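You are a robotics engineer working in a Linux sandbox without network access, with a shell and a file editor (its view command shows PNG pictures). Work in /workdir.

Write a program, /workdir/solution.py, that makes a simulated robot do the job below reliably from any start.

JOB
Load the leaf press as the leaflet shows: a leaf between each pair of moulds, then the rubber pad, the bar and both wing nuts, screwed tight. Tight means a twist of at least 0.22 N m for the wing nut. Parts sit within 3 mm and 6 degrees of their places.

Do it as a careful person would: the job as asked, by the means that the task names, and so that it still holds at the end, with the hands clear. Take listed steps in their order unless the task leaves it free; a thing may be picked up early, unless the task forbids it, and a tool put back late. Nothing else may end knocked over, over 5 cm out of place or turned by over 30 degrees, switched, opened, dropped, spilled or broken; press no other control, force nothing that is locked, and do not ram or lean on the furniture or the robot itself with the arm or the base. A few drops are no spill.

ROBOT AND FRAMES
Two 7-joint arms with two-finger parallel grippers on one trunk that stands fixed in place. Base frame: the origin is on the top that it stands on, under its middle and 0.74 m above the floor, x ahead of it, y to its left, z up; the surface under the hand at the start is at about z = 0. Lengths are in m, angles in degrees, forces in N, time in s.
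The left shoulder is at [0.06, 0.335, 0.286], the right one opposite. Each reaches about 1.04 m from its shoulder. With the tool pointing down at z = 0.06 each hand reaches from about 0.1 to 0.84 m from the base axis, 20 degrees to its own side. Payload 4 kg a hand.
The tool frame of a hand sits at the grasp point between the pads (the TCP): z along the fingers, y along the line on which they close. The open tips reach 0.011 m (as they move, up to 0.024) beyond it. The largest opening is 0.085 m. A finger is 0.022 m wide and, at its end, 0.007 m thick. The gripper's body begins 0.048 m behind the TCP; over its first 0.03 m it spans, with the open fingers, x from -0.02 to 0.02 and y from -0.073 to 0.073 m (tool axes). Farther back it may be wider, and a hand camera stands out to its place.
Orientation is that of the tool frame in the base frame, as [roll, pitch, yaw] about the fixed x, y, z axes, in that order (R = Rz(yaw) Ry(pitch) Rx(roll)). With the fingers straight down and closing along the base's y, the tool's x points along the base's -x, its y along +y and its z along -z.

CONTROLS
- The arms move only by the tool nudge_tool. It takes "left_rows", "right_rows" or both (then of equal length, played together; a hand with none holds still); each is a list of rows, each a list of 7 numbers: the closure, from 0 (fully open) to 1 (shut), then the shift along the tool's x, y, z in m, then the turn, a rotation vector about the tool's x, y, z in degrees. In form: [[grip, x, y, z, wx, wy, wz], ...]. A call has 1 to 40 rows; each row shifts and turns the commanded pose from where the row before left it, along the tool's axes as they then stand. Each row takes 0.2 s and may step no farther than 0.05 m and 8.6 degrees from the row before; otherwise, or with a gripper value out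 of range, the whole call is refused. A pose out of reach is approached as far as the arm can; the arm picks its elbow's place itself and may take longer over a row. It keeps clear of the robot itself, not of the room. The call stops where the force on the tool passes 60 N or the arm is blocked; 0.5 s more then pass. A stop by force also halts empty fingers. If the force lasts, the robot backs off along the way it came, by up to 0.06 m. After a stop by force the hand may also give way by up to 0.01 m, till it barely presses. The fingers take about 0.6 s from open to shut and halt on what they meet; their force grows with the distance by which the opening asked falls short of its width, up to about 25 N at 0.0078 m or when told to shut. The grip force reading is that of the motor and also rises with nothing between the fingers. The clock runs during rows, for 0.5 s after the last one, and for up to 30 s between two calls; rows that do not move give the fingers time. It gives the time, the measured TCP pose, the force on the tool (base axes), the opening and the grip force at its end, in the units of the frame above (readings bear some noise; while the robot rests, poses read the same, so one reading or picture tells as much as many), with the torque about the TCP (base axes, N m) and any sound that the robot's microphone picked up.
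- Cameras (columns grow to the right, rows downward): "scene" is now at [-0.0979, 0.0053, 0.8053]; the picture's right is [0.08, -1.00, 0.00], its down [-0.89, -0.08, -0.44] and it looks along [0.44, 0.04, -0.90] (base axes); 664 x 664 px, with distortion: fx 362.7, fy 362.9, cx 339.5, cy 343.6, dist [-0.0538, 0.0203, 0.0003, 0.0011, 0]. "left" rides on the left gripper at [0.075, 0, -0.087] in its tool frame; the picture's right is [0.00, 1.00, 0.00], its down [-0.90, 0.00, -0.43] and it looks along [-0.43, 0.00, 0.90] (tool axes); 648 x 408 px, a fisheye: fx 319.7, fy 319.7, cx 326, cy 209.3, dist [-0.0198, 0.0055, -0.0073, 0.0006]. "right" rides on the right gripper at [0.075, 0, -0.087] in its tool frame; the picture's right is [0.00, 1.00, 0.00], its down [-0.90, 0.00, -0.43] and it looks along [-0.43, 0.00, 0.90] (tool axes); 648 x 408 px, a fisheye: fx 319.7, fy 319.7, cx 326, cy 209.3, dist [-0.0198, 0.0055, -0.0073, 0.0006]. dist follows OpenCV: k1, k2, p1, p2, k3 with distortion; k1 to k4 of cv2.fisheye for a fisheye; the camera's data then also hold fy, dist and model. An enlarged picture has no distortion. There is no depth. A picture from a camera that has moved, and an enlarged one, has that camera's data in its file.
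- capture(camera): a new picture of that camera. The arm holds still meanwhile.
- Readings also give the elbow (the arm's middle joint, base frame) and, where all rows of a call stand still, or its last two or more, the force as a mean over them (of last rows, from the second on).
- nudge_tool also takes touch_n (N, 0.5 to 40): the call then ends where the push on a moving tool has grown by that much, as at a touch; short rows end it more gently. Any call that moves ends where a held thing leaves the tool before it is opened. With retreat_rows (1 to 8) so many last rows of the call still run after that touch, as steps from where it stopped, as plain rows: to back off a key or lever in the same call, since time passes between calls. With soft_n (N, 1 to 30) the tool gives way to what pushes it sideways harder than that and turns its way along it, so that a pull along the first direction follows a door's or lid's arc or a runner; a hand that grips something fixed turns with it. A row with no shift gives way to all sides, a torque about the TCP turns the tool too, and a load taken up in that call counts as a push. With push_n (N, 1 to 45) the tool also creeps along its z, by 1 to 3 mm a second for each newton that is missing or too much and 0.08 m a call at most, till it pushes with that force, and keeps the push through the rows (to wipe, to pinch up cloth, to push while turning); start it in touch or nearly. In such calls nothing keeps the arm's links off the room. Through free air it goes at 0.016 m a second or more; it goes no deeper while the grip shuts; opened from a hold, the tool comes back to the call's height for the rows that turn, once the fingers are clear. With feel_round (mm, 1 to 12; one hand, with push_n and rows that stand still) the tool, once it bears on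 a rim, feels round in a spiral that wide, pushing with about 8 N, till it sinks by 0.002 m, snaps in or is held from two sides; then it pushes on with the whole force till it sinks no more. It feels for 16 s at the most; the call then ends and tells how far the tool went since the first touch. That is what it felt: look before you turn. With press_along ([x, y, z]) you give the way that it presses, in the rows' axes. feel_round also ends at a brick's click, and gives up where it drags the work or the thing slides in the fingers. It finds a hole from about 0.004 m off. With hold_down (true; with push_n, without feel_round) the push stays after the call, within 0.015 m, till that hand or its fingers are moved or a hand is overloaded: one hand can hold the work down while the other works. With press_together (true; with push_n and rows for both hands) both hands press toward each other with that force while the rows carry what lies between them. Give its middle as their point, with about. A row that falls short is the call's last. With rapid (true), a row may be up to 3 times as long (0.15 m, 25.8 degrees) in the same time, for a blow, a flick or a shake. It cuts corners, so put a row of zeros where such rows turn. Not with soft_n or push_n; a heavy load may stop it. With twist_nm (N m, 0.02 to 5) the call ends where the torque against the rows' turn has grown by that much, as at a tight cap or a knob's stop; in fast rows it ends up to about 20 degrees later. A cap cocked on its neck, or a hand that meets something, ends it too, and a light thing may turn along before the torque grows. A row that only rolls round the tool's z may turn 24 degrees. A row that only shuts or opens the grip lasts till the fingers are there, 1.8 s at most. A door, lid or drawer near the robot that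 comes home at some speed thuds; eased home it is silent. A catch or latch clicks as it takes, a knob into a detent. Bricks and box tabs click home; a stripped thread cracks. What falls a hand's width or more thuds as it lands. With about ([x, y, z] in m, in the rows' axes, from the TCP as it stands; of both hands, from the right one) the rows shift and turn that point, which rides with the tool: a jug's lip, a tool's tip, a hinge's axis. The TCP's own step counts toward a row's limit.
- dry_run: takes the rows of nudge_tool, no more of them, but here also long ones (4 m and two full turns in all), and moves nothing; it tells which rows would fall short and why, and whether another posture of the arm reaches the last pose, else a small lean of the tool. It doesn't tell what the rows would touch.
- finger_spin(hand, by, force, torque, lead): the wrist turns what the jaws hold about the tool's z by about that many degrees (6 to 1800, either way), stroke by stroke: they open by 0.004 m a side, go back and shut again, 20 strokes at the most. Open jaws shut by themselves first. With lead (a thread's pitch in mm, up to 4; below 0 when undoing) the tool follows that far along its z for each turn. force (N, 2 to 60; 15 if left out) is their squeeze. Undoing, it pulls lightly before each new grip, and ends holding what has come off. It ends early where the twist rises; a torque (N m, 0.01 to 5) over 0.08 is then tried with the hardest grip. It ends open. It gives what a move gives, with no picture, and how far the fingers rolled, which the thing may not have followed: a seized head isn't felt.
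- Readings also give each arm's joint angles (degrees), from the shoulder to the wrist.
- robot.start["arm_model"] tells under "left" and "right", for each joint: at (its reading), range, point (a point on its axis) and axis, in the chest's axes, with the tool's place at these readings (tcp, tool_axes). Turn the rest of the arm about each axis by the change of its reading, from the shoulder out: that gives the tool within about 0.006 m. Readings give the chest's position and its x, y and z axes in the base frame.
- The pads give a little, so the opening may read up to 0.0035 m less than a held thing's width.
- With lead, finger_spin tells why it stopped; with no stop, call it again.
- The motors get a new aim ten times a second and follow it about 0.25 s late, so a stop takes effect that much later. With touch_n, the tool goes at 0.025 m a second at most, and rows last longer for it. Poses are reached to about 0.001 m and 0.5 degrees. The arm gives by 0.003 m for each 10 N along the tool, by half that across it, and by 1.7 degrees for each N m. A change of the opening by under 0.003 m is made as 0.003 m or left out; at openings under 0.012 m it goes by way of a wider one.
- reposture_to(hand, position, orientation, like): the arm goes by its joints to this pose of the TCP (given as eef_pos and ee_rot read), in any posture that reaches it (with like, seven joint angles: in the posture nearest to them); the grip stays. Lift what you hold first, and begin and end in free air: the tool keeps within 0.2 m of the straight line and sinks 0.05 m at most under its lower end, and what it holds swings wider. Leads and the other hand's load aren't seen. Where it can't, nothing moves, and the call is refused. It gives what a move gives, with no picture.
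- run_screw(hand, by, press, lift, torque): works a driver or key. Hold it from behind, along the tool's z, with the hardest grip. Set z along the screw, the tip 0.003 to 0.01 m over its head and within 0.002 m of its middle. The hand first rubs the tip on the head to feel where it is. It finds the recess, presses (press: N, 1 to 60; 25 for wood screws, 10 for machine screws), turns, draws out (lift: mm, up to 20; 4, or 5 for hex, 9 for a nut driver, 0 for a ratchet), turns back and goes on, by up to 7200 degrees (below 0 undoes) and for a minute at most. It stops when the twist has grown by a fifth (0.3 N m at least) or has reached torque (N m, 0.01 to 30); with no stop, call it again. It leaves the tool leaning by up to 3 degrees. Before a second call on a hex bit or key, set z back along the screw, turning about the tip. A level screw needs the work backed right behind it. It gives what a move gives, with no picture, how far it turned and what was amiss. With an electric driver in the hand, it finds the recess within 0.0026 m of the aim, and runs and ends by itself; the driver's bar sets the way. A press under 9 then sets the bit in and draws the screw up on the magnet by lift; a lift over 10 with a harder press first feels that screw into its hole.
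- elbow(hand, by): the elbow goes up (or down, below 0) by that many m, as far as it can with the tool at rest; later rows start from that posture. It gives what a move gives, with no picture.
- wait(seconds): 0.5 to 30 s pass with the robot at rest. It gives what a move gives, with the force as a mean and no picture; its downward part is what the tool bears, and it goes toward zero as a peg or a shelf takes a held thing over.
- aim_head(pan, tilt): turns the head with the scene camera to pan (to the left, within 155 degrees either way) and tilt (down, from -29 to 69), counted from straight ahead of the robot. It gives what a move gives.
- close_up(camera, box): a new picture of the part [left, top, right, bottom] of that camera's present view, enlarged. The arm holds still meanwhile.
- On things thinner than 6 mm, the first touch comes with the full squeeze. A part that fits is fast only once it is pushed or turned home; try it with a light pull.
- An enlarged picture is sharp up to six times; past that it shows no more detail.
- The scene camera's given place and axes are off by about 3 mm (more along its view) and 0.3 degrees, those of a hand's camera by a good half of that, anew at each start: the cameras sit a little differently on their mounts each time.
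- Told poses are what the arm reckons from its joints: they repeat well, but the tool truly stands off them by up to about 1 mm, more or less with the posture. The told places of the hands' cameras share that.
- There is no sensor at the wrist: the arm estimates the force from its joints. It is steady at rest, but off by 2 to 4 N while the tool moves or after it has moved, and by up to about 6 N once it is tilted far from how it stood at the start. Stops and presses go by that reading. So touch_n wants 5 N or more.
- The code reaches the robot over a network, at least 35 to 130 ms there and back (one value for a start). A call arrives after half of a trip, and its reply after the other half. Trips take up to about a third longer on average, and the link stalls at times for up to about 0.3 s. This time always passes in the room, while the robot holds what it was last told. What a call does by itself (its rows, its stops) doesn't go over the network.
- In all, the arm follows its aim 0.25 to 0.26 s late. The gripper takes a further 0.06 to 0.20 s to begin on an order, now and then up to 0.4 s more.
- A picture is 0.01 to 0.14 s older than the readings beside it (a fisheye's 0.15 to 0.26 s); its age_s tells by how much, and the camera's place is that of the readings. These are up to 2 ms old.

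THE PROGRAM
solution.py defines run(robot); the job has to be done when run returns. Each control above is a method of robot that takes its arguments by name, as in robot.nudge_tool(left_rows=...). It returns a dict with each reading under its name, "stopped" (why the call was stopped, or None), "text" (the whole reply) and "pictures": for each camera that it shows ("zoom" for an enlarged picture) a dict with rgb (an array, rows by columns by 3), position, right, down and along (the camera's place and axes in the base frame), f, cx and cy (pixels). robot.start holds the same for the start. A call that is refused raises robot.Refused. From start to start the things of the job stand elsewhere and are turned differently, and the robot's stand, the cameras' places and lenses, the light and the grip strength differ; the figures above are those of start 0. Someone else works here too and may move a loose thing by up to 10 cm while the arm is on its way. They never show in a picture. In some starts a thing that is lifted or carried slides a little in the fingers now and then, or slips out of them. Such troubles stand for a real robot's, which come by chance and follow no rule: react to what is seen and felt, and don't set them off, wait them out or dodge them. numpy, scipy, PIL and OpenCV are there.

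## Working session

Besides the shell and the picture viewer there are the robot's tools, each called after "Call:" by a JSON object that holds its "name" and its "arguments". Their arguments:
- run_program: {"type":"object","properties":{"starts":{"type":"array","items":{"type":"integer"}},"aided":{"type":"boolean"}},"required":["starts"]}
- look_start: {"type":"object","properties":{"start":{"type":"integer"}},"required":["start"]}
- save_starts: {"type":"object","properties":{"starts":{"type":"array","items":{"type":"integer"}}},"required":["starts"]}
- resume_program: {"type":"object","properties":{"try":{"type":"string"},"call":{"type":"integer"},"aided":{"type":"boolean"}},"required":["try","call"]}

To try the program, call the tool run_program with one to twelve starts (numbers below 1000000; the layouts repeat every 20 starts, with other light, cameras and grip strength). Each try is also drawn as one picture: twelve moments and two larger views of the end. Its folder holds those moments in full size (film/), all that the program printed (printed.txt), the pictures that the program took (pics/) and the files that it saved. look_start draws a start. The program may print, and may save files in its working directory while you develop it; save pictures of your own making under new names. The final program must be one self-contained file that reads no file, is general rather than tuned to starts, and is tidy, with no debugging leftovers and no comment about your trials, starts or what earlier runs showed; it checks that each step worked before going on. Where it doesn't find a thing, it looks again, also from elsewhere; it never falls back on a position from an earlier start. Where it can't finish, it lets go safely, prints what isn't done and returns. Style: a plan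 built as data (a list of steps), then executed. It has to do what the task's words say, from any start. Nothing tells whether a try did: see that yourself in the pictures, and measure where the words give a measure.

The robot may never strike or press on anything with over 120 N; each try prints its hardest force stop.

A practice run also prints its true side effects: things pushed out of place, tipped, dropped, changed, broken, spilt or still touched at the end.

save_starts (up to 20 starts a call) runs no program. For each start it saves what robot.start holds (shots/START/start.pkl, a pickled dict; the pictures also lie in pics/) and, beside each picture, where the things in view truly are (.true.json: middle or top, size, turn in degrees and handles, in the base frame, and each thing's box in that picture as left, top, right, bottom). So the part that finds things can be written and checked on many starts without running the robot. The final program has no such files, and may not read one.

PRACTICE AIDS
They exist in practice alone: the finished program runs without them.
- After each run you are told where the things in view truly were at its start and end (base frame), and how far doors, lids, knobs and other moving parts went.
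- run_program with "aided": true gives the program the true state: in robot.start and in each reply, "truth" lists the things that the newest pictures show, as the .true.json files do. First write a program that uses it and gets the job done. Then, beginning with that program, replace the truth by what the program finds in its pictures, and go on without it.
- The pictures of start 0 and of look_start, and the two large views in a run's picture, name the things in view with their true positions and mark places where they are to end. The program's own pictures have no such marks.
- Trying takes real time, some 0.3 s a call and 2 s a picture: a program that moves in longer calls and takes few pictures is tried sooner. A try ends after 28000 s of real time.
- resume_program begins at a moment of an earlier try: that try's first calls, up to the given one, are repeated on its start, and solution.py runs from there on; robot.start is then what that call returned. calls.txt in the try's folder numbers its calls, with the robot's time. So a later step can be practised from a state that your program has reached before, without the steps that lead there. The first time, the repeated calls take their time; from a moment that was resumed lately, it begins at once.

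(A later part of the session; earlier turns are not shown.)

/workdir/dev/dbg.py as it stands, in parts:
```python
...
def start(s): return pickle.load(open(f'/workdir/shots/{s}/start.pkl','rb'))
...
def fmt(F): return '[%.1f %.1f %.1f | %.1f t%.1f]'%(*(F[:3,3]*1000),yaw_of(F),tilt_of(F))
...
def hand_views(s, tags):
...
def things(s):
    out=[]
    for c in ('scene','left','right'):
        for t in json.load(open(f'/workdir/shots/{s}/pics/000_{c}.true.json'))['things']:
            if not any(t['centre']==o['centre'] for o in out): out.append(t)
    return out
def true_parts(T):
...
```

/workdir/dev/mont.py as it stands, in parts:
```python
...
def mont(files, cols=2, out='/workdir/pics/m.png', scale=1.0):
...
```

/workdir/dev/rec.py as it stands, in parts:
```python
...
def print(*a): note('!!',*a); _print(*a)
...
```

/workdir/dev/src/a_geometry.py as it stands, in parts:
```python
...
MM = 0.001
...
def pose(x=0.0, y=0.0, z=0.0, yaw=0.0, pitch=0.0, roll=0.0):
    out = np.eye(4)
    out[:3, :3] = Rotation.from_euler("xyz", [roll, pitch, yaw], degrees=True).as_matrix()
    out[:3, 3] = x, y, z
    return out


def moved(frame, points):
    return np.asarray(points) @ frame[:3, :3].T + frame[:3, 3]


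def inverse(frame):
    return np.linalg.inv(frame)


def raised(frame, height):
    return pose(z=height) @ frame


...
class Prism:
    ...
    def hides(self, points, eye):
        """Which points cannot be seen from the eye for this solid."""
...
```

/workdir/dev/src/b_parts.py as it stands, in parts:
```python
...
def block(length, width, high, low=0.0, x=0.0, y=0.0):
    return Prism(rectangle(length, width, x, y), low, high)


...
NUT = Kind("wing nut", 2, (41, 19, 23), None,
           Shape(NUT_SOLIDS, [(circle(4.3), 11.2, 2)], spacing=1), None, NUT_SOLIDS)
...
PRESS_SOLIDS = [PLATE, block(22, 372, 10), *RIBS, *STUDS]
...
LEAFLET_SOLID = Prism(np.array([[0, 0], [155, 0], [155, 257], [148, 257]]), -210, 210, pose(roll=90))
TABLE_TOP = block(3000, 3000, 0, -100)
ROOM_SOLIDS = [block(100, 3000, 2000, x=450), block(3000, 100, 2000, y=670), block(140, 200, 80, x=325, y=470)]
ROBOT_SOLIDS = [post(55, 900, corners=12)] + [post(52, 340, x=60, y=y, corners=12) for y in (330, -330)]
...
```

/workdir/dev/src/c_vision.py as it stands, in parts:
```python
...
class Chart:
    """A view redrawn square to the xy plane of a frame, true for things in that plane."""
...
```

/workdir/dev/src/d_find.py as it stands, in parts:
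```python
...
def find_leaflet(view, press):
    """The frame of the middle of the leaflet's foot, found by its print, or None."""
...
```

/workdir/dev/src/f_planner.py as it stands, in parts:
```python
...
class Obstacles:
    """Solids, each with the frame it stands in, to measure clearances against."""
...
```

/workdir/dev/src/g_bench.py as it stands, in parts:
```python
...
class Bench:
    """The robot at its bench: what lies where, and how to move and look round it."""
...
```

```bash
cd /workdir; cat dev/src/g_*.py dev/src/h_*.py
```

```text
# ---------------------------------------------------------------- knowing the bench

class Bench:
    """The robot at its bench: what lies where, and how to move and look round it."""

    def __init__(self, robot):
        self.link = Link(robot)
        self.arms = [Arm(self.link, side) for side in ("left", "right")]
        self.press = self.leaflet = self.hold = None
        self.loose, self.placed, self.misses = [], [], []

    def parts(self, kind):
        return [part for part in self.loose if part.kind is kind]

    def missing(self, kind):
        return kind.count - sum(part.kind is kind for part in self.placed)

    def placed_at(self, kind, frame):
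        return min((part for part in self.placed if part.kind is kind),
                   key=lambda part: gap_between(part.frame, frame))

    def things(self, but=None):
        """All solids that stand on the table."""
        fixed = [(self.press, solid) for solid in PRESS_SOLIDS + ROOM_SOLIDS]
        fixed += [(np.eye(4), solid) for solid in ROBOT_SOLIDS] + [(self.leaflet, LEAFLET_SOLID)]
        return fixed + [solid for part in self.loose + self.placed if part is not but for solid in part.solids]

    def obstacles(self, but=None):
        return Obstacles(self.things(but) + [(np.eye(4), TABLE_TOP)])

    def free_spots(self, part, count=2):
        """Clear places on the table, handy for the arms and near a part."""
        others, balls = Obstacles(self.things(but=part)), np.array([[0, 0, 0.003, part.kind.length / 2]])
        spots = [pose(x, side * y) for x in np.arange(0.3, 0.52, 0.03) for y in np.arange(0.18, 0.48, 0.03)
                 for side in (1, -1)]
        spots.sort(key=lambda spot: gap_between(spot, part.frame) + 2 * abs(spot[0, 3] - 0.38)
                   + 5 * max(0.0, 0.06 - others.gaps([spot], balls).min()))
        return spots[:count]

    def other(self, arm):
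        return self.arms[arm is self.arms[0]]

    # Moving

    def travel(self, arm, goal, alone=True):
        """Take a hand, with what it holds, to a pose in free air."""
        if alone:
            self.park(self.other(arm))
        balls = hand_balls(round(max(arm.opening, WIDEST * (1 - arm.closure)), 3))
        if self.hold and self.hold.arm is arm:
            balls = np.vstack([balls, part_balls(self.hold.kind, self.hold.frame)])
        stopped = arm.move(*route(arm.reach, arm.tool, goal, self.obstacles(), balls))
        if stopped:
            note("  stopped:", stopped)
            raise Trouble(f"the {arm.side} hand was stopped on its way")
        arm.settle()
        if np.linalg.norm(arm.tool[:3, 3] - goal[:3, 3]) > 0.01:
            raise Trouble(f"the {arm.side} hand fell short")

    def park(self, arm):
        if np.linalg.norm(arm.tool[:3, 3] - arm.parking[:3, 3]) > 0.02:
            self.travel(arm, arm.parking, alone=False)
            if abs(arm.reading("joint angles")[2]) > 10:
                arm.reposture(arm.parking)
        if arm.closure:
            arm.set_opening(WIDEST)
            arm.settle()

    # Looking

    def look_at(self, point, distance, radius=None):
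        """A view of a point from the hand that gets there most easily."""
        obstacles = self.obstacles()
        options = [(arm, arm.viewpoint(point, distance, yaw, lean))
                   for arm in self.arms for lean in (10, -10) for yaw in range(0, 360, 30)]
        costs = [crossing(arm, point) + strain(arm, tool, obstacles, WIDEST) for arm, tool in options]
        if min(costs) == np.inf:
            raise Trouble("no hand can get there to look")
        arm, tool = options[np.argmin(costs)]
        arm.closure = 0.0
        self.travel(arm, tool)
        return arm.look(point, radius) if radius else arm.look()

    def get_ready(self):
        """Calibrate the hands' cameras, measure the press and find the parts."""
        for arm in self.arms:
            arm.reposture(arm.parking)
            arm.calibrate()
        for pan, tilt in ((0, 62), (25, 55), (-25, 55)):
            self.link.call("aim_head", pan=pan, tilt=tilt)
            scene = View(self.link.picture("scene"))
            self.press = find_press(scene)
            self.leaflet = None if self.press is None else find_leaflet(scene, self.press)
            if self.leaflet is not None:
                break
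        else:
            raise Trouble("the press and its leaflet are not to be seen")
        arm, views = self.arms[0], []
        for y in (0.095, -0.095):
            point = moved(self.press, [0, y, PLATE_TOP])
            self.travel(arm, arm.viewpoint(point, 0.21, 180 - 40 * np.sign(y)))
            views.append(arm.look(point, 0.085))
        for reach in (12 * MM, 6 * MM):
            self.press, _ = fit(PRESS_SHAPE, self.press, views, FLAT, reach, stiffness=0.001)
        self.press, support = best_fit(PRESS_SHAPE, around(self.press, 1.5 * MM, 4 * MM), views, FLAT)
        note("  press", fmt(self.press), "%.2f" % support)
        if support < 0.5:
            raise Trouble("the press could not be measured")
        self.survey()

    def survey(self):
        """Find all loose parts anew, with the arms out of the way."""
        for arm in self.arms:
            self.park(arm)
        scene = View(self.link.picture("scene"))
        leaflet = find_leaflet(scene, self.press)
        self.leaflet = self.leaflet if leaflet is None else leaflet
        screen = scene.hidden_by = [(self.leaflet, LEAFLET_SOLID)]

        def enlarge(point, radius):
            box = box_round(scene.picture, scene.project(point), radius / np.linalg.norm(point - scene.eye))
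            return View(self.link.picture("scene", box), hidden_by=screen)

        sides = [(arm, self.press @ pose(y=arm.outward * 0.28)) for arm in self.arms]
        zooms = [(enlarge(zone[:3, 3], 0.35), zone) for _, zone in sides]
        looks = [(arm.look(hidden_by=screen), zone) for arm, zone in sides]
        self.loose = []
        for kind in (LOWER, UPPER, LEAF, RACK, PAD, BAR):
            self.gather(kind, [(scene, self.press)] if kind in (PAD, BAR) else zooms + looks)
        self.gather_nuts(zooms, enlarge)
        for kind in (LOWER, UPPER, LEAF, RACK, PAD, BAR, NUT): note("  " + kind.name, *[fmt(p.frame) for p in self.parts(kind)]) if self.missing(kind) else 0  #dbg

    def keep(self, kind, hits):
        """Add the likeliest of these (score, frame) to the loose parts, as far as any are missing."""
        known = [part for part in self.placed + self.loose if part.kind is kind]
        hits = [(score - 0.15 * sum(miss.kind is kind and gap_between(miss.frame, frame) < 0.02
                                    for miss in self.misses), frame)
                for score, frame in hits if all(gap_between(part.frame, frame) > 0.03 for part in known)]
        self.loose += [Part(kind, frame) for score, frame in distinct(kind, hits)[:kind.count - len(known)]
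                       if score > 0.4]

    def gather(self, kind, sightings):
        if self.missing(kind):
            self.keep(kind, [hit for view, zone in sightings for hit in find_parts(kind, view, zone, (0.3, 0.34))])

    def gather_nuts(self, sightings, enlarge):
        found = [speck for view, zone in sightings for speck in specks(view, zone, (0.3, 0.34), self.things())]
        for _, place in sorted(found, key=lambda speck: -speck[0])[:8]:
            if len(self.parts(NUT)) < self.missing(NUT):
                frame, support = find_nut(enlarge(place, 0.06), place)
                note("  speck", place / MM, fmt(frame), "%.2f" % support)
                self.keep(NUT, [(support, frame)] if support > 0.62 else [])

    def search(self, kind):
        """The loose parts of a kind; if none is known, the hands look round the table for one."""
        lookouts = [pose(x, side * y) for y in (0.2, 0.42, 0.0) for x in (0.2, 0.44) for side in (1, -1)][:-1]
        for zone in lookouts:
            if self.parts(kind):
                break
            try:
                view = self.look_at(zone[:3, 3], 0.34)
            except Trouble:
                continue
            view.hidden_by.append((self.leaflet, LEAFLET_SOLID))
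            if kind is NUT:
                self.gather_nuts([(view, zone)], lambda point, radius: self.look_at(point, 0.2, radius))
            else:
                self.gather(kind, [(view, zone)])
        if not self.parts(kind):
            raise Trouble(f"no {kind.name} is to be found")
        return self.parts(kind)
# ---------------------------------------------------------------- taking and putting down

@dataclass(eq=False)
class Hold:
    """A part in a hand. Its frame is in the tool's axes; `origin` is where it was taken from."""
    arm: Arm
    kind: Kind
    frame: np.ndarray
    grip: Grip
    origin: np.ndarray

    @property
    def part(self):
        return Part(self.kind, self.arm.tool @ self.frame)

    @property
    def firm(self):
        return self.arm.opening > 0.55 * self.grip.width and self.arm.reading("grip_force") > 8

    def tool_for(self, place):
        return place @ inverse(self.frame)

    def check(self):
        if not self.firm or abs(self.arm.opening - self.grip.width) > 4.5 * MM:
            note("  opening", self.arm.opening, self.arm.reading("grip_force"))
            raise Trouble(f"the {self.kind.name} is not held as it should be")

    def slides(self):
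        """Where the part may have slid to in the fingers, the likeliest first."""
        pivot = self.arm.tool @ pose(z=tip_reach(self.grip.width) - 5 * MM)
        steps = np.array([0, 3, -3, 6, -6, 10, -10]) * MM
        slides = sorted(itertools.product(steps, repeat=3), key=np.linalg.norm)[:98]
        return [pivot @ pose(x=x, z=z, pitch=np.degrees(2 * dip / self.kind.length)) @ inverse(pivot) @ self.part.frame
                for x, z, dip in slides]

    def measure(self, *views):
        """See how the part sits in the fingers now."""
        self.check()
        frame, support = best_fit(self.kind.shape, self.slides(), views, FREE, 2.5 * MM)
        level, level_support = fit(self.kind.shape, self.part.frame, views, LEVEL, 2.5 * MM)
        note("  in hand", fmt(inverse(self.part.frame) @ frame), turn_between(self.part.frame, frame), "%.2f" % support, fmt(inverse(self.part.frame) @ level), "%.2f" % level_support)
        if support < 0.6:
            raise Trouble(f"the {self.kind.name} cannot be made out in the fingers")
        self.frame = inverse(self.arm.tool) @ (level if level_support > support - 0.03 else frame)


def choose(bench, parts, places):
    """The cheapest way to bring one of the parts to one of the places, or None."""
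    transfers = [best_transfer(bench.arms, part, places, bench.obstacles(but=part)) for part in parts]
    return min(filter(None, transfers), key=lambda transfer: transfer.cost, default=None)


def sight(bench, part, view, spreads):
    """Correct a loose part's frame by a view from close by."""
    starts = around(part.frame, *spreads)
    if spreads:
        starts.insert(0, fit(part.kind.shape, part.frame, [view], FLAT, 10 * MM, stiffness=0.002)[0])
    frame, support = best_fit(part.kind.shape, starts, [view], FLAT, 3 * MM)
    note("  sighted", fmt(inverse(part.frame) @ frame), "%.2f" % support)
    if support < 0.6:
        bench.misses.append(part)
        raise Trouble(f"the {part.kind.name} is no longer where it was")
    part.frame = frame


def take(bench, transfer):
    """Pick a part up, looking on the way that it is still there."""
    arm, part, grip = transfer.arm, transfer.part, transfer.grip
    note(" ", arm.side, "grip %.0f lean %.0f cost %.1f" % (grip.width / MM, tilt_of(transfer.pick @ DOWN), transfer.cost), fmt(part.frame))
    small = part.kind.length < 0.1

    def look():
        return arm.look(part.middle, part.kind.length / 2 + 0.03) if small else arm.look()

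    arm.closure = 1 - grip.opening / WIDEST
    bench.travel(arm, raised(transfer.pick, 0.06 if small else 0.12))
    sight(bench, part, look(), (3 * MM, 7 * MM))
    arm.steer(raised(transfer.pick, 0.025))
    arm.move(transfer.pick, pace=0.004, touch_n=8)
    if arm.tool[2, 3] - transfer.pick[2, 3] > 2.5 * MM:
        raise Trouble(f"the fingers met something on the way to the {part.kind.name}")
    arm.settle()
    sight(bench, part, look(), ())
    if gap_between(arm.tool, transfer.pick) > 3 * MM:
        raise Trouble(f"the {part.kind.name} has been moved")
    arm.set_opening(grip.width - 0.012)
    hold = bench.hold = Hold(arm, part.kind, inverse(arm.tool) @ part.frame, grip, part.frame)
    hold.frame[1, 3] = inverse(grip.tool)[1, 3]
    bench.loose.remove(part)
    hold.check()
    arm.rise(0.035)
    hold.check()
    return hold


def let_go(bench):
    hold, bench.hold = bench.hold, None
    hold.arm.set_opening(max(hold.grip.release, min(hold.arm.opening + 4 * MM, WIDEST)))
    hold.arm.rise(0.06)


def put_down(bench, place):
    """Set the held part on the table, by touch."""
    hold = bench.hold
    goal = hold.tool_for(place)
    bench.travel(hold.arm, raised(goal, 0.035))
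    hold.arm.steer(raised(goal, 0.02))
    hold.arm.move(raised(goal, 0 if hold.kind is LEAF else -3 * MM), pace=2 * MM, touch_n=7)
    note("  put down", (hold.arm.tool - goal)[:3, 3] / MM)
    part = Part(hold.kind, place)
    let_go(bench)
    bench.loose.append(part)
    return part


def turned_every_way(spots, attitude):
    return [(spot @ pose(yaw=yaw) @ attitude, 0.0) for spot in spots for yaw in range(0, 360, 30)]


def either_way(frame):
    return [(frame @ pose(yaw=flip), 0.0) for flip in (0, 180)]


def fetch(bench, parts, places):
    """Pick up one of the parts; returns the hold and that of the places which suits the grip.

    If no grip serves at both ends, a part is first laid down again more handily.
    """
    transfer = choose(bench, parts, places)
    for part in [] if transfer else parts:
        obstacles = bench.obstacles(but=part)
        attitude = pose(yaw=-yaw_of(part.frame)) @ pose(*-part.frame[:2, 3]) @ part.frame
        handy = [(spot, cost) for spot, cost in turned_every_way(bench.free_spots(part, 1), attitude)
                 if best_transfer(bench.arms, Part(part.kind, spot), places, obstacles)]
        shift = choose(bench, [part], handy)
        if shift:
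            take(bench, shift)
            transfer = choose(bench, [put_down(bench, shift.place)], places)
            break
    if not transfer:
        raise Trouble(f"no {parts[0].kind.name} lies where it can be gripped")
    return take(bench, transfer), transfer.place


def present(bench, place, height):
    """Bring the held part over a place and measure it there; returns the view."""
    hold = bench.hold
    bench.travel(hold.arm, raised(hold.tool_for(place), height))
    view = hold.arm.look(raised(place, 0.6 * height)[:3, 3], hold.kind.length / 2 + 0.04)
    hold.measure(view)
    view.hidden_by += hold.part.solids
    return view


def lower(arm, goal, force=10):
    """Go down to a pose by touch, feeling for the way in if need be; tells whether it is reached."""
    stopped = arm.move(raised(goal, -3 * MM), pace=1.5 * MM, touch_n=force - 1)
    note("  lowered", bool(stopped), (arm.tool - goal)[:3, 3] / MM, arm.reading("ft_force"))
    if arm.tool[2, 3] - goal[2, 3] > 2.2 * MM:
        stopped = arm.press_down(force, arm.still(2), feel_round=4)
        note("  felt", stopped, (arm.tool - goal)[:3, 3] / MM, arm.reading("ft_force"))
    return arm.tool[2, 3] - goal[2, 3] <= 2.2 * MM


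def clear_hands(bench):
    """Put back anything that is still held, and park both hands."""
    hold = bench.hold = bench.hold if bench.hold and bench.hold.firm else None
    for arm in bench.arms:
        if not (hold and hold.arm is arm):
            arm.set_opening(min(arm.opening + 4 * MM, WIDEST))
        arm.rise(max(0.16 - arm.tool[2, 3], 0.0))
    if hold:
        put_down(bench, hold.origin)
    if bench.leaflet is not None:
        for arm in bench.arms:
            bench.park(arm)


def recover(bench):
    clear_hands(bench)
    if bench.leaflet is not None:
        bench.survey()
```

```bash
cd /workdir; cat dev/src/i_*.py dev/src/j_*.py; cat dev/rec.py dev/resume.py dev/x8.py dev/dbg.py dev/v.py /tmp/a.py /tmp/b.py
```

```text
# ---------------------------------------------------------------- loading the press

def insert(bench, place, free, aim=lambda view: np.eye(4)):
    """Lower the held part into its place, which begins to bind `free` above it, and let go.

    `aim` corrects the place by a view of it. Returns the corrected place.
    """
    hold = bench.hold
    for _ in range(3):
        target = aim(present(bench, place, free + 0.04)) @ place
        goal = hold.tool_for(target)
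        hold.arm.steer(raised(goal, free + 3 * MM))
        if lower(hold.arm, goal):
            hold.check()
            let_go(bench)
            return target
        hold.arm.rise(0.03)
    raise Trouble(f"the {hold.kind.name} does not go into its place")


def confirm(bench, kind, place, view, freedom=FREE, highest=2.7 * MM):
    """Check by a view that a part sits in its place, and record it."""
    frame, support = best_fit(kind.shape, around(place, 1.5 * MM, 4 * MM), [view], freedom)
    error = inverse(place) @ frame
    corner = moved(error, np.c_[rectangle(kind.length, kind.width), np.zeros(4)])[:, 2].max()
    note("  placed", fmt(error), "corner %.1f" % (corner / MM), "%.2f" % support)
    if support < 0.55 or gap_between(place, frame) > 2.6 * MM or abs(yaw_of(error)) > 5 or corner > highest:
        raise Trouble(f"the {kind.name} does not sit in its place")
    bench.placed.append(Part(kind, pose(*frame[:2, 3], place[2, 3], yaw_of(frame))))


def aim_at(mould):
    """A function that tells from a view how far a lower mould stands from where it is expected."""
    def aim(view):
        frame, support = fit(LOWER.shape, mould.frame, [view], FLAT, 2.5 * MM)
        note("  mould", fmt(inverse(mould.frame) @ frame), "%.2f" % support)
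        return frame @ inverse(mould.frame) if support > 0.6 else np.eye(4)
    return aim


def seat_lower_mould(bench, seat):
    hold, place = fetch(bench, bench.search(LOWER), either_way(bench.press @ pose(y=seat, z=PLATE_TOP)))
    insert(bench, place, 4 * MM)
    confirm(bench, LOWER, place, hold.arm.look(place[:3, 3], 0.075))


def lay_leaf(bench, seat):
    """The fingers reach under the leaf, so it is let go just over the mould."""
    mould = bench.placed_at(LOWER, bench.press @ pose(y=seat))
    places = [(frame @ pose(z=0.0185 + 0.016 * abs(np.sin(np.radians(roll))), roll=roll), abs(roll) / 10)
              for frame, _ in either_way(mould.frame) for roll in (0, 4, -4, 7, -7)]
    hold, place = fetch(bench, bench.search(LEAF), places)
    arm, correction = hold.arm, aim_at(mould)(present(bench, place, 0.04))
    goal = hold.tool_for(correction @ place)
    arm.move(raised(goal, 0.006), pace=0.015)
    if not arm.move(goal, pace=1.5 * MM, touch_n=6):
        arm.steer(goal)
    note("  lowered", (arm.tool - goal)[:3, 3] / MM, arm.reading("ft_force"))
    hold.check()
    let_go(bench)
    pocket = raised(correction @ mould.frame, POCKET_FLOOR - PLATE_TOP)
    confirm(bench, LEAF, pocket, arm.look(pocket[:3, 3], 0.06).greens(), FLAT)


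def cap_with_upper_mould(bench, seat):
    mould = bench.placed_at(LOWER, bench.press @ pose(y=seat))
    hold, place = fetch(bench, bench.search(UPPER), either_way(raised(mould.frame, LOWER.height)))
    place = insert(bench, place, 8 * MM, aim_at(mould))
    confirm(bench, UPPER, place, hold.arm.look(place[:3, 3], 0.075), highest=4.5 * MM)


def thread_strip(bench, kind, height):
    """Lay the pad or the bar over both studs, with the other hand watching one end."""
    hold, place = fetch(bench, bench.search(kind), either_way(bench.press @ pose(z=height, yaw=90)))
    arm, helper = hold.arm, bench.other(hold.arm)
    over = raised(place, STUD_TOP - height)
    stud = moved(bench.press, [0, helper.outward * STUD_Y[0], STUD_TOP])
    bench.travel(arm, raised(hold.tool_for(over), 0.015))
    bench.travel(helper, pose(0.02, helper.outward * 0.1, 0.05) @ pose(*stud, yaw=180) @ DOWN, alone=False)

    def watch():
        arm.settle()
        hold.measure(arm.look(), helper.look(stud - [0, 0, 0.01], 0.07))
        return moved(hold.part.frame, [[y, 0, 0] for y in STUD_Y])[:, 2].max()

    for attempt in range(4):
        watch()
        start = hold.tool_for(over)
        arm.steer(raised(start, 3 * MM), span=STUD_Y[0])
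        wiggle = np.tile(circle((1 + 0.5 * attempt) * MM, corners=6), (3, 1))
        depths = np.linspace(1, 6, len(wiggle)) * MM
        arm.move(*[pose(*shift, -depth) @ start for shift, depth in zip(wiggle, depths)], raised(start, -0.01),
                 pace=3 * MM, touch_n=15)
        if watch() < STUD_TOP - 4.5 * MM:
            break
        arm.rise(0.025)
    else:
        raise Trouble(f"the {kind.name} does not go over both studs")
    goal = raised(arm.tool, height - hold.part.frame[2, 3])
    if not any(lower(arm, goal, force) for force in (14, 18, 24)):
        raise Trouble(f"the {kind.name} sticks on the studs")
    let_go(bench)
    view = helper.look(stud - [0, 0, 0.03], 0.07)
    bench.park(helper)
    confirm(bench, kind, place, view, FLAT)


# ---------------------------------------------------------------- the wing nuts

def inspect_nut(bench, nut):
    """Look at a loose nut from close by, to see how it lies."""
    frame, support = find_nut(bench.look_at(nut.middle, 0.18, 0.05), nut.middle)
    note("  nut", fmt(frame), "%.2f" % support)
    if support < 0.62:
        bench.misses.append(nut)
        raise Trouble("the wing nut is no longer where it was")
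    nut.frame = frame
    return nut


def set_nut(bench, stud):
    """Put a nut over a stud, after standing it up if it lies on its side."""
    nut = inspect_nut(bench, min(bench.search(NUT), key=lambda part: part.fallen))
    if nut.fallen:
        _, spot = fetch(bench, [nut], turned_every_way(bench.free_spots(nut), np.eye(4)))
        nut = inspect_nut(bench, put_down(bench, spot))
        if nut.fallen:
            raise Trouble("the wing nut does not stay standing")
    _, place = fetch(bench, [nut], turned_every_way([bench.press @ pose(y=stud, z=THREAD_START)], np.eye(4)))
    bench.placed.append(Part(NUT, insert(bench, place, STUD_TOP - THREAD_START)))


class Winder:
    """A hand that turns a nut on its stud by half turns, taking a fresh grip for each."""
    OPEN, SHUT, PRIED = 0.05, 0.005, HUB_WIDTH + 3 * MM

    def __init__(self, bench, stud):
        self.nut = bench.placed_at(NUT, bench.press @ pose(y=stud))
        self.axis = bench.press @ pose(y=stud, z=NUT_SEAT + 5.5 * MM + tip_reach(HUB_WIDTH)) @ DOWN
        self.arm = arm = min(bench.arms, key=lambda arm: crossing(arm, self.axis[:3, 3])
                             + strain(arm, self.at(0, arm), bench.obstacles(but=self.nut), self.OPEN))
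        arm.closure = 1 - self.OPEN / WIDEST
        bench.travel(arm, raised(self.at(self.twist), 0.045))
        self.sight()
        self.axis[:2, 3] = self.nut.frame[:2, 3]
        arm.steer(raised(self.at(self.twist), 0.03))
        arm.move(self.at(self.twist), pace=0.004, touch_n=10)
        if arm.tool[2, 3] - self.axis[2, 3] > 2.5 * MM:
            raise Trouble("the fingers met something on the way to the wing nut")

    def at(self, twist, arm=None):
        reach = (arm or self.arm).reach
        return reach.tool([*reach.stance(self.axis)[:5], twist])

    @property
    def twist(self):
        """The wrist's twist at which the fingers meet the flats of the hub."""
        return wrapped(self.arm.reach.stance(self.nut.frame @ pose(yaw=HUB_TURN) @ DOWN)[5] + 45, 180) - 45

    def sight(self, freedom=FLAT):
        starts = [self.nut.frame @ pose(yaw=yaw) for yaw in sorted(range(-84, 96, 12), key=abs)]
        frame, support = best_fit(NUT.shape, starts, [self.arm.look(self.nut.middle, 0.04)], freedom)
        note("  nut on stud", fmt(frame), fmt(inverse(self.nut.frame) @ frame), "%.2f" % support)
        if support < 0.5 or gap_between(frame, self.axis) > 3 * MM:
            raise Trouble("the wing nut is not on its stud")
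        self.nut.frame = frame

    def grip(self):
        """Go back with open fingers as far as the wrist allows, and take hold of the hub."""
        arm, twist = self.arm, self.twist
        now = arm.reach.stance(arm.tool)[5]
        arm.closure = 1 - self.OPEN / WIDEST
        rows = arm.still() + arm.rows_through([self.at(now)], 0.01) + arm.roll(twist - now)
        if arm.play(rows):
            raise Trouble("the fingers caught on the wing nut")
        arm.set_opening(self.SHUT)
        if not HUB_WIDTH - 3 * MM < arm.opening < HUB_WIDTH + 9 * MM:
            raise Trouble("the fingers do not close on the nut's hub")
        return 90 - twist

    def turn(self, angle, pace, **options):
        """Turn clockwise, following the thread down; tells whether the wings pried the fingers apart."""
        arm, before = self.arm, self.arm.reach.stance(self.arm.tool)[5]
        stopped = arm.play(arm.roll(angle, pace, THREAD_PITCH * angle / 360), **options)
        turned = arm.reach.stance(arm.tool)[5] - before
        note("  turned %.0f" % turned, bool(stopped), fmt(arm.tool), arm.reading("ft_force"), arm.reading("torque"), arm.opening)
        height = max(self.nut.frame[2, 3] - THREAD_PITCH * turned / 360, NUT_SEAT)
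        self.nut.frame = pose(*self.axis[:2, 3], height, yaw_of(arm.tool @ DOWN) - HUB_TURN)
        return arm.opening > self.PRIED

    def leave(self):
        self.arm.set_opening(self.OPEN)
        self.arm.rise(0.045)


def run_nut_down(bench, stud):
    """Catch the thread and run the nut down to just over the bar, so that the bar stays level."""
    winder = Winder(bench, stud)
    while winder.nut.frame[2, 3] > NUT_SEAT + 2 * MM:
        catching = winder.nut.frame[2, 3] > THREAD_START - THREAD_PITCH
        if winder.turn(winder.grip(), 15, **({"push_n": 5} if catching else {"twist_nm": 0.5})):
            break
    arm = winder.arm
    caught = arm.opening < winder.PRIED and arm.move(raised(arm.tool, 6 * MM), pace=MM, touch_n=8)
    winder.leave()
    if not caught:
        winder.nut.frame[2, 3] = THREAD_START
        raise Trouble("the wing nut does not run on the thread")


def tighten_nut(bench, stud):
    """Turn until the wings pry the shut fingers apart, which takes about twice the twist asked for."""
    winder = Winder(bench, stud)
    for _ in range(16):
        angle = winder.grip()
        count = int(angle / 30 + 0.9)
        if any(winder.turn(angle / count, 8, twist_nm=0.5) for _ in range(count)):
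            break
    else:
        raise Trouble("the wing nut does not come tight")
    winder.leave()
    winder.sight(LEVEL)
    if winder.nut.frame[2, 3] > NUT_SEAT + 3.5 * MM:
        raise Trouble("the wing nut has stuck above the bar")
# ---------------------------------------------------------------- the plan

@dataclass
class Step:
    name: str
    action: object
    arguments: tuple = ()


SEATS = list(enumerate(SEAT_Y, 1))
STUD_SIDES = list(zip(("left", "right"), STUD_Y))
PLAN = [
    Step("look over the bench", Bench.get_ready),
    *[Step(f"seat lower mould {n}", seat_lower_mould, (y,)) for n, y in SEATS],
    *[Step(f"lay leaf {n}", lay_leaf, (y,)) for n, y in SEATS],
    *[Step(f"put on upper mould {n}", cap_with_upper_mould, (y,)) for n, y in SEATS],
    Step("put on the rubber pad", thread_strip, (PAD, PAD_SEAT)),
    Step("put on the bar", thread_strip, (BAR, BAR_SEAT)),
    *[Step(f"{verb} the {side} wing nut", action, (y,)) for side, y in STUD_SIDES
      for verb, action in (("put on", set_nut), ("run down", run_nut_down))],
    *[Step(f"tighten the {side} wing nut", tighten_nut, (y,)) for side, y in STUD_SIDES],
]
ATTEMPTS = 6


def attempt(bench, step, failures):
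    """Do a step, starting it afresh after any trouble; tells whether it got done."""
    for number in range(ATTEMPTS):
        try:
            if number:
                recover(bench)
            note(step.name)
            step.action(bench, *step.arguments)
            save(bench)  #dbg
            return True
        except failures as trouble:
            print(f"{step.name}: {trouble}")
    return False


def stand_clear(bench, failures):
    try:
        clear_hands(bench)
    except failures as trouble:
        print(f"clearing the hands: {trouble}")


def run(robot):
    bench, failures = Bench(robot), (Trouble, robot.Refused)
    remaining = list(itertools.dropwhile(lambda step: attempt(bench, step, failures), PLAN))
    stand_clear(bench, failures)
    if remaining:
        print("Not done: " + "; ".join(step.name for step in remaining))
    else:
        print("The press is loaded and both wing nuts are tight.")
import pickle, traceback
np.set_printoptions(precision=2,suppress=True,linewidth=170)
def fmt(F): return '[%.1f %.1f %.1f | %.1f t%.1f]'%(*(F[:3,3]*1000),yaw_of(F),tilt_of(F))
KINDS={k.name:k for k in (LOWER,UPPER,LEAF,PAD,BAR,RACK,NUT)}
STATES={}
def save(bench):
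    STATES[REC[0].n]=([a.mount for a in bench.arms],bench.press,bench.leaflet,[(p.kind.name,p.frame.copy()) for p in bench.loose],[(p.kind.name,p.frame.copy()) for p in bench.placed],[a.closure for a in bench.arms])
    pickle.dump(STATES,open('states.pkl','wb'))
class Recorder:
    def __init__(s,robot):
        s.robot=robot; s.start=robot.start; s.Refused=robot.Refused; s.n=0; s.f=open('rec.pkl','wb'); s.dump(dict(robot.start))
    def dump(s,o): pickle.dump(o,s.f); s.f.flush()
    def __getattr__(s,name):
        def call(**k):
            s.n+=1
            try: o=getattr(s.robot,name)(**k)
            except s.Refused as e: s.dump((name,k,str(e))); raise
            s.dump((name,k,dict(o)))
            for l in o['text'].split('\n'):
                if 'sound' in l or 'heard' in l: note('  SOUND',l)
            return o
        return call
_print=print; REC=[None]
def note(*a):
    with open('log.txt','a') as f: _print('%3d'%(REC[0].n if REC[0] else 0),*a,file=f)
def print(*a): note('!!',*a); _print(*a)
_run=run
def run(robot):
    REC[0]=Recorder(robot)
    try: _run(REC[0])
    except Exception: note(traceback.format_exc()); _print(traceback.format_exc()[-300:])
def resumed(robot,first,state):
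    old=pickle.load(open(f'/workdir/runs/{first}/rec.pkl','rb')); new=dict(robot.start); new.pop('pictures',None)
    robot.start={**old,**new}
    bench=Bench(robot); m,bench.press,bench.leaflet,loose,placed=state[:5]
    for a,x in zip(bench.arms,m): a.mount=x; a.closure=float(np.clip(1-a.opening/WIDEST,0,1))
    bench.loose=[Part(KINDS[n],f) for n,f in loose]; bench.placed=[Part(KINDS[n],f) for n,f in placed]
    return bench
def run_from(robot,first,state,name,last=None):
    bench=resumed(robot,first,state); names=[s.name for s in PLAN]; failures=(Trouble,robot.Refused)
    for step in PLAN[names.index(name):names.index(last)+1 if last else None]:
        if not attempt(bench,step,failures): print('gave up'); break
    stand_clear(bench,failures)
def state_of(run,n): return pickle.load(open(f'/workdir/runs/{run}/states.pkl','rb'))[n]
def run(robot): run_from(robot,'009_start10',pickle.load(open('/workdir/runs/010_start10/state.pkl','rb')),'put on the left wing nut')
import sys,pickle,glob,json,time
sys.path.insert(0,'/workdir/dev')
from mont import mont
for _f in sorted(glob.glob('/workdir/dev/src/*.py')): exec(compile(open(_f).read(),_f,'exec'))
np.set_printoptions(precision=2,suppress=True,linewidth=170)
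STARTS=[0,1,2,3,5,7,9,10,15,17,18,19]
def data(s): return pickle.load(open(f'/workdir/runs/005_start{s}/data.pkl','rb'))
def start(s): return pickle.load(open(f'/workdir/shots/{s}/start.pkl','rb'))
def loadpic(f):
    f=f.replace('.png','').replace('.json',''); d=json.load(open(f+'.json')); d['rgb']=np.ascontiguousarray(cv2.imread(f+'.png')[...,::-1]); return d
def tool(st,h):
    r=st[h+'_ee_rot']; return pose(*st[h+'_eef_pos'],yaw=r[2],pitch=r[1],roll=r[0])
def draw(view,items,scale=1,gamma=True):
    im=view.rgb[...,::-1]
    if gamma: im=255*(im/255)**(np.log(0.55)/np.log(np.clip(np.median(im)/255,0.05,0.9)))
    im=cv2.resize(np.ascontiguousarray(im).astype(np.uint8),None,fx=scale,fy=scale,interpolation=cv2.INTER_CUBIC)
    for shape,frame in items:
        p,t,w=shape.outline(frame,view.eye,view.hidden_by)
        if len(p)==0: continue
        for u in (view.project(moved(frame,p))+0.5)*scale-0.5:
            x,y=int(round(u[0])),int(round(u[1]))
            if 0<=x<im.shape[1] and 0<=y<im.shape[0]: im[y,x]=(255,0,255) 
    return im
def note(*a): print(*a)
def save(b): pass
def fmt(F): return '[%.1f %.1f %.1f | %.1f t%.1f]'%(*(F[:3,3]*1000),yaw_of(F),tilt_of(F))
def tune(make, P, free, items, iters=5, width=0.8*MM, verbose=True):
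    """items: list of [views, frame, freedom]; refine shape params (dict, mm) jointly"""
    P=dict(P)
    for it in range(iters):
        S=make(**P); D=[]
        for k in free:
            for e in (0.002,-0.002):
                S2=make(**{**P,k:P[k]+e})
                if len(S2.points)==len(S.points): break
            D.append((S2.points-S.points)/e)
        A=np.eye(len(free))*1e-3; b=np.zeros(len(free)); ss=n=0
        for item in items:
            views,F,fr=item
            F,sup=fit(S,F,views,fr,reach=width*1.5); item[1]=F
            Js,Ks,E,W=[],[],[],[]
            for v in views:
                p,t,w=S.outline(F,v.eye,v.hidden_by)
                from scipy.spatial import cKDTree
                idx=cKDTree(np.c_[S.points,S.tangents*1e-3]).query(np.c_[p,t*1e-3])[1]
                px,ac,off,cl,sh,sc=edge_offsets(v,moved(F,p),t@F[:3,:3].T,width)
                Js.append(np.einsum('knj,nj->nk',[v.project(moved(nudged(F,1e-5*np.eye(6)[k]),p))-px for k in fr],ac)/1e-5)
                Ks.append(np.einsum('knj,nj->nk',[v.project(moved(F,p+0.01*d[idx]))-px for d in D],ac)/0.01)
                E.append(off); W.append(w*sh*cl/(1+(off/max(0.5*width*sc,0.7))**2))
            J,K,E,W=np.vstack(Js),np.vstack(Ks),np.hstack(E),np.sqrt(np.hstack(W))
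            J=J*W[:,None];K=K*W[:,None];E=E*W
            Kp=K-J@np.linalg.lstsq(J,K,rcond=None)[0]
            A+=Kp.T@Kp; b+=Kp.T@E; ss+=E@E; n+=W@W
        st=np.linalg.solve(A,b)
        for k,d in zip(free,st): P[k]+=float(np.clip(d,-1,1))
        if verbose and it in (0,iters-1): print('rms px %.3f'%np.sqrt(ss/n),{k:round(P[k],2) for k in free})
    return P
def hand_views(s, tags):
    D=data(s); M={}
    for l in D['log']:
        if l['tag']=='fingers':
            T=tool(l['st'],l['hand']); F,sup=fit(PADS,T,[View(l['pic'],T@MOUNT)],(0,1,2),reach=5*MM,stiffness=0.001)
            F,sup=fit(PADS,F,[View(l['pic'],T@MOUNT)],(0,1,2)); assert sup>0.8,(s,sup)
            M[l['hand']]=inverse(F)@T@MOUNT
    out=[]
    for l in D['log']:
        if l['tag'] in tags:
            if l['hand']=='scene': out.append((View(l['pic']),None,l))
            else:
                T=tool(l['st'],l['hand']); out.append((View(l['pic'],T@M[l['hand']]),T,l))
    return out,D['truth']
def nearest(truth,name,p):
    return min((t for t in truth if t['name']==name),key=lambda t:np.hypot(*(np.array(t['centre'][:2])-p[:2])))
def log(run): return pickle.load(open(f'/workdir/runs/{run}/log.pkl','rb'))
def lview(l): return View(l['pic'],l['frame'],[] if l['tool'] is None else [(l['tool'],s) for s in hand_solids(l['opening'])])
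NAME={LOWER:'lower mould',UPPER:'upper mould',LEAF:'leaf blank',PAD:'rubber pad',BAR:'press bar',NUT:'wing nut'}
def things(s):
    out=[]
    for c in ('scene','left','right'):
        for t in json.load(open(f'/workdir/shots/{s}/pics/000_{c}.true.json'))['things']:
            if not any(t['centre']==o['centre'] for o in out): out.append(t)
    return out
def true_parts(T):
    P=[]
    for k,n in NAME.items():
        for t in T:
            if t['name']==n:
                F=pose(*t['centre'][:2],k.rest,yaw=t['yaw']+(90 if k.count==4 else 0))
                P.append(Part(k,F@NUT_ON_SIDE if t['tilt']>45 else F))
    L=[p.frame for p in P if p.kind is LEAF]
    if L: P.append(Part(RACK,pose(*np.mean([F[:2,3] for F in L],0),yaw=yaw_of(L[0])+90)))
    return P
class Rec:
    def __init__(s,run):
        s.calls=[]; f=open(f'/workdir/runs/{run}/rec.pkl','rb')
        try:
            while True: s.calls.append(pickle.load(f))
        except EOFError: pass
        s.start=s.calls[0]; s.M={}
        for i,c in enumerate(s.calls[1:],1):
            if c[0]=='close_up' and c[1]['box']==[166,200,486,400] and c[1]['camera'] not in s.M:
                v=View(c[2]['pictures']['zoom'],MOUNT); p,_=fit(PADS,np.eye(4),[v],(0,1,2),reach=5*MM,stiffness=0.001); p,_=fit(PADS,p,[v],(0,1,2)); s.M[c[1]['camera']]=inverse(p)@MOUNT
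    def state(s,n):
        st=dict(s.start)
        for c in s.calls[1:n+1]:
            if isinstance(c[2],dict): st.update(c[2])
        return st
    def pics(s): return [i for i,c in enumerate(s.calls) if i and c[0] in('capture','close_up')]
    def tool(s,n,h): return tool(s.state(n),h)
    def view(s,n):
        n=max(i for i in s.pics() if i<=n); name,k,o=s.calls[n]; h=k['camera']; p=o['pictures']['zoom' if name=='close_up' else h]
        if h=='scene': return View(p)
        st=s.state(n); T=tool(st,h); v=View(p,T@s.M.get(h,MOUNT),[(T,x) for x in hand_solids(st[h+'_opening'])]); v.tool=T; return v
exec(open('/workdir/dev/dbg.py').read())
R=Rec(sys.argv[1]); P=R.pics(); print(P)
sel=[int(a) for a in sys.argv[4:]] or P
mont([draw(R.view(n),[]) for n in sel],int(sys.argv[2]),scale=float(sys.argv[3]))
exec(open('/workdir/dev/dbg.py').read())
PR=pickle.load(open('/workdir/dev/press.pkl','rb'))
class Rb: start=start(10)
b=Bench(Rb)
for s in STARTS:
    vs,tr=hand_views(s,['scene','scene_l','scene_r','nut']); full,L,Rr=[v for v,_,_ in vs[:3]]
    b.press=find_press(full); b.leaflet=find_leaflet(full,b.press); b.loose=[p for p in true_parts(tr) if p.kind is not NUT]
    out=[]
    for v,y in ((L,0.28),(Rr,-0.28)):
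        v.hidden_by=[(b.leaflet,LEAFLET_SOLID)]
        out+=specks(v,b.press@pose(y=y),(0.3,0.34),b.things())
    out.sort(key=lambda x:-x[0]); t0=time.time(); o2=[]
    for (v,T,l),t in zip(vs[3:],[t for t in tr if t['name']=='wing nut']):
        F,sup=find_nut(v,np.array(t['centre'])+0.005); o2.append('N%d/%d r%.0f %.2f'%(tilt_of(F),t['tilt'],np.degrees(np.arcsin(F[2,0])),sup))
    print(s,' '.join('%.2f:%s'%(sc,'N' if np.hypot(*(p[:2]-nearest(tr,'wing nut',p)['centre'][:2]))<0.025 else '(%.0f,%.0f)'%tuple(p[:2]*100)) for sc,p in out[:5]),o2,'%.1fs'%(time.time()-t0))
exec(open('/workdir/dev/dbg.py').read())
PR=pickle.load(open('/workdir/dev/press.pkl','rb'))
class Rb: start=start(10)
b=Bench(Rb)
for s in range(20):
    b.press,b.leaflet=PR[s]; P=true_parts(things(s)); b.loose=[p for p in P if p.kind in (NUT,RACK)]
    b.placed=[Part(BAR,b.press@pose(z=0.051,yaw=90))]
    for n in b.parts(NUT):
        t0=time.time()
        places=turned_every_way(b.free_spots(n),np.eye(4)) if n.fallen else turned_every_way([b.press@pose(y=0.148,z=THREAD_START)],np.eye(4))
        t=choose(b,[n],places)
        if n.fallen or t is None or t.cost>3: print(s,fmt(n.frame),None if t is None else (t.arm.side,'%.1f'%t.cost,'lean %.0f'%tilt_of(t.pick@DOWN),fmt(t.place)),'%.1fs'%(time.time()-t0))
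```

```bash
cd /workdir; cat dev/mont.py; cat > /tmp/c.py <<'E'
exec(open('/workdir/dev/dbg.py').read())
PR=pickle.load(open('/workdir/dev/press.pkl','rb'))
class Rb: start=start(10)
b=Bench(Rb); ims=[]
for s in (0,10,7):
    vs,tr=hand_views(s,['scene','scene_l','scene_r','nut']); full,L,Rr=[v for v,_,_ in vs[:3]]
    b.press,b.leaflet=PR[s]; b.loose=[p for p in true_parts(tr) if p.kind is not NUT]
    print(fmt(b.press),fmt(b.leaflet),fmt(find_leaflet(full,b.press)))
    v=Rr; v.hidden_by=[(b.leaflet,LEAFLET_SOLID)]
    chart=Chart(v,raised(b.press@pose(y=-0.28),0.01),(0.3,0.34),1.5*MM)
    pts=chart.points.reshape(-1,3); cov=np.zeros(len(pts),bool)
    for f,so in b.things():
        h=so.hides(moved(inverse(f),pts),moved(inverse(f),v.eye)); cov|=h
        if h.mean()>0.05: print('big',h.mean(),so.starts.min(0),so.starts.max(0))
    im=np.clip(chart.rgb[...,::-1],0,255).astype(np.uint8).copy(); im[cov.reshape(im.shape[:2])]//=2
    ims.append(im[::-1,::-1].copy())
mont(ims,3)
E
python3 /tmp/c.py
```

```text
import sys, cv2, numpy as np
def mont(files, cols=2, out='/workdir/pics/m.png', scale=1.0):
    ims=[cv2.imread(f) if isinstance(f,str) else f for f in files]
    if scale!=1: ims=[cv2.resize(i,None,fx=scale,fy=scale,interpolation=cv2.INTER_AREA) for i in ims]
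    H=max(i.shape[0] for i in ims); W=max(i.shape[1] for i in ims)
    rows=(len(ims)+cols-1)//cols
    M=np.zeros((rows*H,cols*W,3),np.uint8)
    for k,i in enumerate(ims):
        if i.ndim==2: i=cv2.cvtColor(i,cv2.COLOR_GRAY2BGR)
        i=i.copy()
        if isinstance(files[k],str): cv2.putText(i,files[k].split('/')[-1][:-4],(3,12),0,0.4,(0,255,255),1)
        M[k//cols*H:k//cols*H+i.shape[0],k%cols*W:k%cols*W+i.shape[1]]=i
    cv2.imwrite(out,M)
if __name__=='__main__':
    mont(sys.argv[3:],int(sys.argv[1]),scale=float(sys.argv[2]))
[333.1 27.8 0.0 | 0.1 t0.0] [546.6 28.3 0.0 | 0.1 t0.0] [546.6 28.3 0.0 | 0.1 t0.0]
big 0.056287851799073745 [-0.05 -0.16  0.  ] [0.05 0.16 0.02]
big 0.5808007453892741 [-0.06 -0.06  0.  ] [0.06 0.06 0.9 ]
big 0.1055493135293634 [ 0.01 -0.38  0.  ] [ 0.11 -0.28  0.34]
big 0.05480255405442438 [ 0.   -0.21 -0.  ] [0.15 0.21 0.26]
[334.3 27.5 0.0 | 0.1 t0.0] [544.3 3.9 0.0 | 0.1 t0.0] [544.3 3.9 0.0 | 0.1 t0.0]
big 0.057104491518456604 [-0.05 -0.16  0.  ] [0.05 0.16 0.02]
big 0.5817927708202022 [-0.06 -0.06  0.  ] [0.06 0.06 0.9 ]
big 0.10526979255158807 [ 0.01 -0.38  0.  ] [ 0.11 -0.28  0.34]
big 0.06311693294236935 [ 0.   -0.21 -0.  ] [0.15 0.21 0.26]
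[334.4 -17.6 0.0 | 0.3 t0.0] [555.6 -83.2 0.0 | 0.3 t0.0] [555.6 -83.2 0.0 | 0.3 t0.0]
big 0.05628237099558795 [-0.05 -0.16  0.  ] [0.05 0.16 0.02]
big 0.5182154503850265 [-0.06 -0.06  0.  ] [0.06 0.06 0.9 ]
big 0.11914170617412513 [ 0.01 -0.38  0.  ] [ 0.11 -0.28  0.34]
big 0.06228933161601491 [ 0.   -0.21 -0.  ] [0.15 0.21 0.26]
```

View /workdir/pics/m.png

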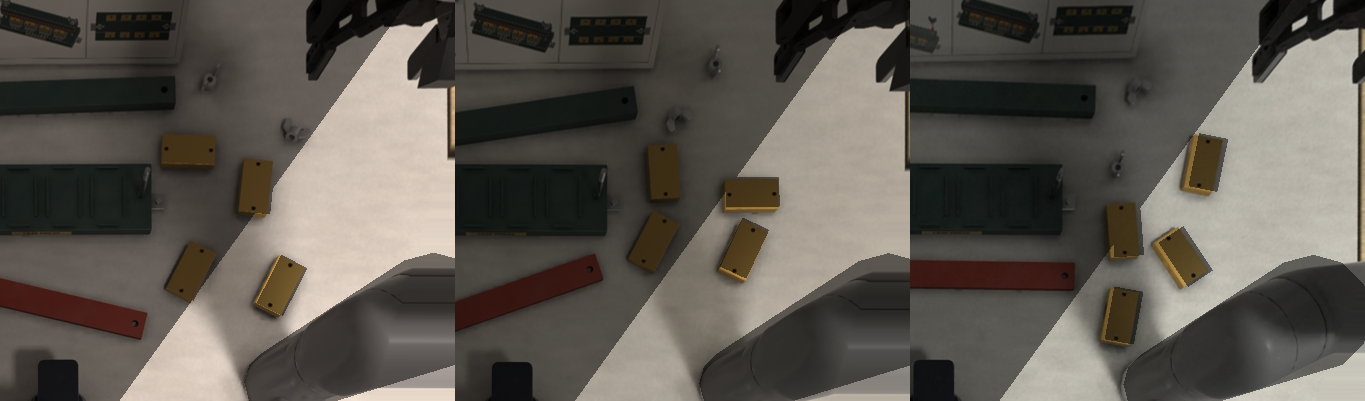

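```bash
cd /workdir; python3 - <<'E'
import re
p='dev/src/g_bench.py'; s=open(p).read()
s=s.replace('''        fixed = [(self.press, solid) for solid in PRESS_SOLIDS + ROOM_SOLIDS]
        fixed += [(np.eye(4), solid) for solid in ROBOT_SOLIDS] + [(self.leaflet, LEAFLET_SOLID)]
''','''        fixed = [(self.press, solid) for solid in PRESS_SOLIDS + ROOM_SOLIDS] + [(self.leaflet, LEAFLET_SOLID)]
''')
s=s.replace('''        return Obstacles(self.things(but) + [(np.eye(4), TABLE_TOP)])''','''        return Obstacles(self.things(but) + [(np.eye(4), solid) for solid in (TABLE_TOP, *ROBOT_SOLIDS)])''')
open(p,'w').write(s)
p='dev/src/b_parts.py'; s=open(p).read()
s=s.replace('''ROOM_SOLIDS = [block(100, 3000, 2000, x=450), block(3000, 100, 2000, y=670), block(140, 200, 80, x=325, y=470)]''',
'''ROOM_SOLIDS = [block(100, 3000, 2000, x=450), block(3000, 100, 2000, y=670), block(3000, 800, 11, y=-1000),
               block(140, 200, 80, x=325, y=470)]''')
open(p,'w').write(s)
E
python3 /tmp/a.py
```

```text
0 0.65:N 0.48:N 0.39:(51,-54) 0.27:(51,55) 0.25:(13,-35) ['N0/0 r0 0.80', 'N89/90 r0 0.96'] 2.2s
1 0.45:N 0.44:N 0.25:(13,-34) 0.25:(53,-54) 0.20:(9,2) ['N0/0 r0 0.86', 'N0/0 r0 0.90'] 2.1s
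2 0.52:N 0.41:N 0.30:(51,-45) 0.24:(51,67) 0.20:(58,-48) ['N0/0 r0 0.86', 'N89/90 r0 0.92'] 2.2s
3 0.51:N 0.45:N 0.31:(52,29) 0.27:(53,-62) 0.21:(12,-58) ['N0/0 r0 0.80', 'N89/90 r0 0.97'] 2.2s
5 0.44:N 0.41:(53,-55) 0.40:N 0.28:(52,55) 0.22:(14,-35) ['N0/0 r0 0.80', 'N89/90 r0 0.92'] 2.2s
7 0.49:N 0.35:N 0.26:(13,-58) 0.23:(53,-47) 0.19:(9,3) ['N89/90 r0 0.94', 'N0/0 r0 0.86'] 1.9s
9 0.38:N 0.37:N 0.36:(52,-54) 0.28:(52,55) 0.26:(53,-38) ['N0/0 r0 0.92', 'N0/0 r0 0.89'] 2.1s
10 0.59:N 0.43:N 0.26:(51,55) 0.23:(52,-39) 0.18:(9,2) ['N89/90 r0 0.89', 'N0/0 r0 0.87'] 2.1s
15 0.42:N 0.38:N 0.29:(52,-47) 0.19:(53,-31) 0.18:(53,48) ['N89/90 r0 0.96', 'N0/0 r0 0.81'] 2.1s
17 0.63:N 0.47:N 0.24:(52,54) 0.23:(4,2) 0.22:(53,-40) ['N89/90 r0 0.96', 'N89/90 r0 0.92'] 2.1s
18 0.46:N 0.40:N 0.38:(54,16) 0.31:(54,-63) 0.20:(10,3) ['N89/90 r0 0.93', 'N0/0 r0 0.80'] 2.2s
19 0.59:N 0.58:N 0.28:(53,-57) 0.27:(13,-34) 0.23:(52,33) ['N89/90 r0 0.97', 'N89/90 r0 0.93'] 2.0s
```

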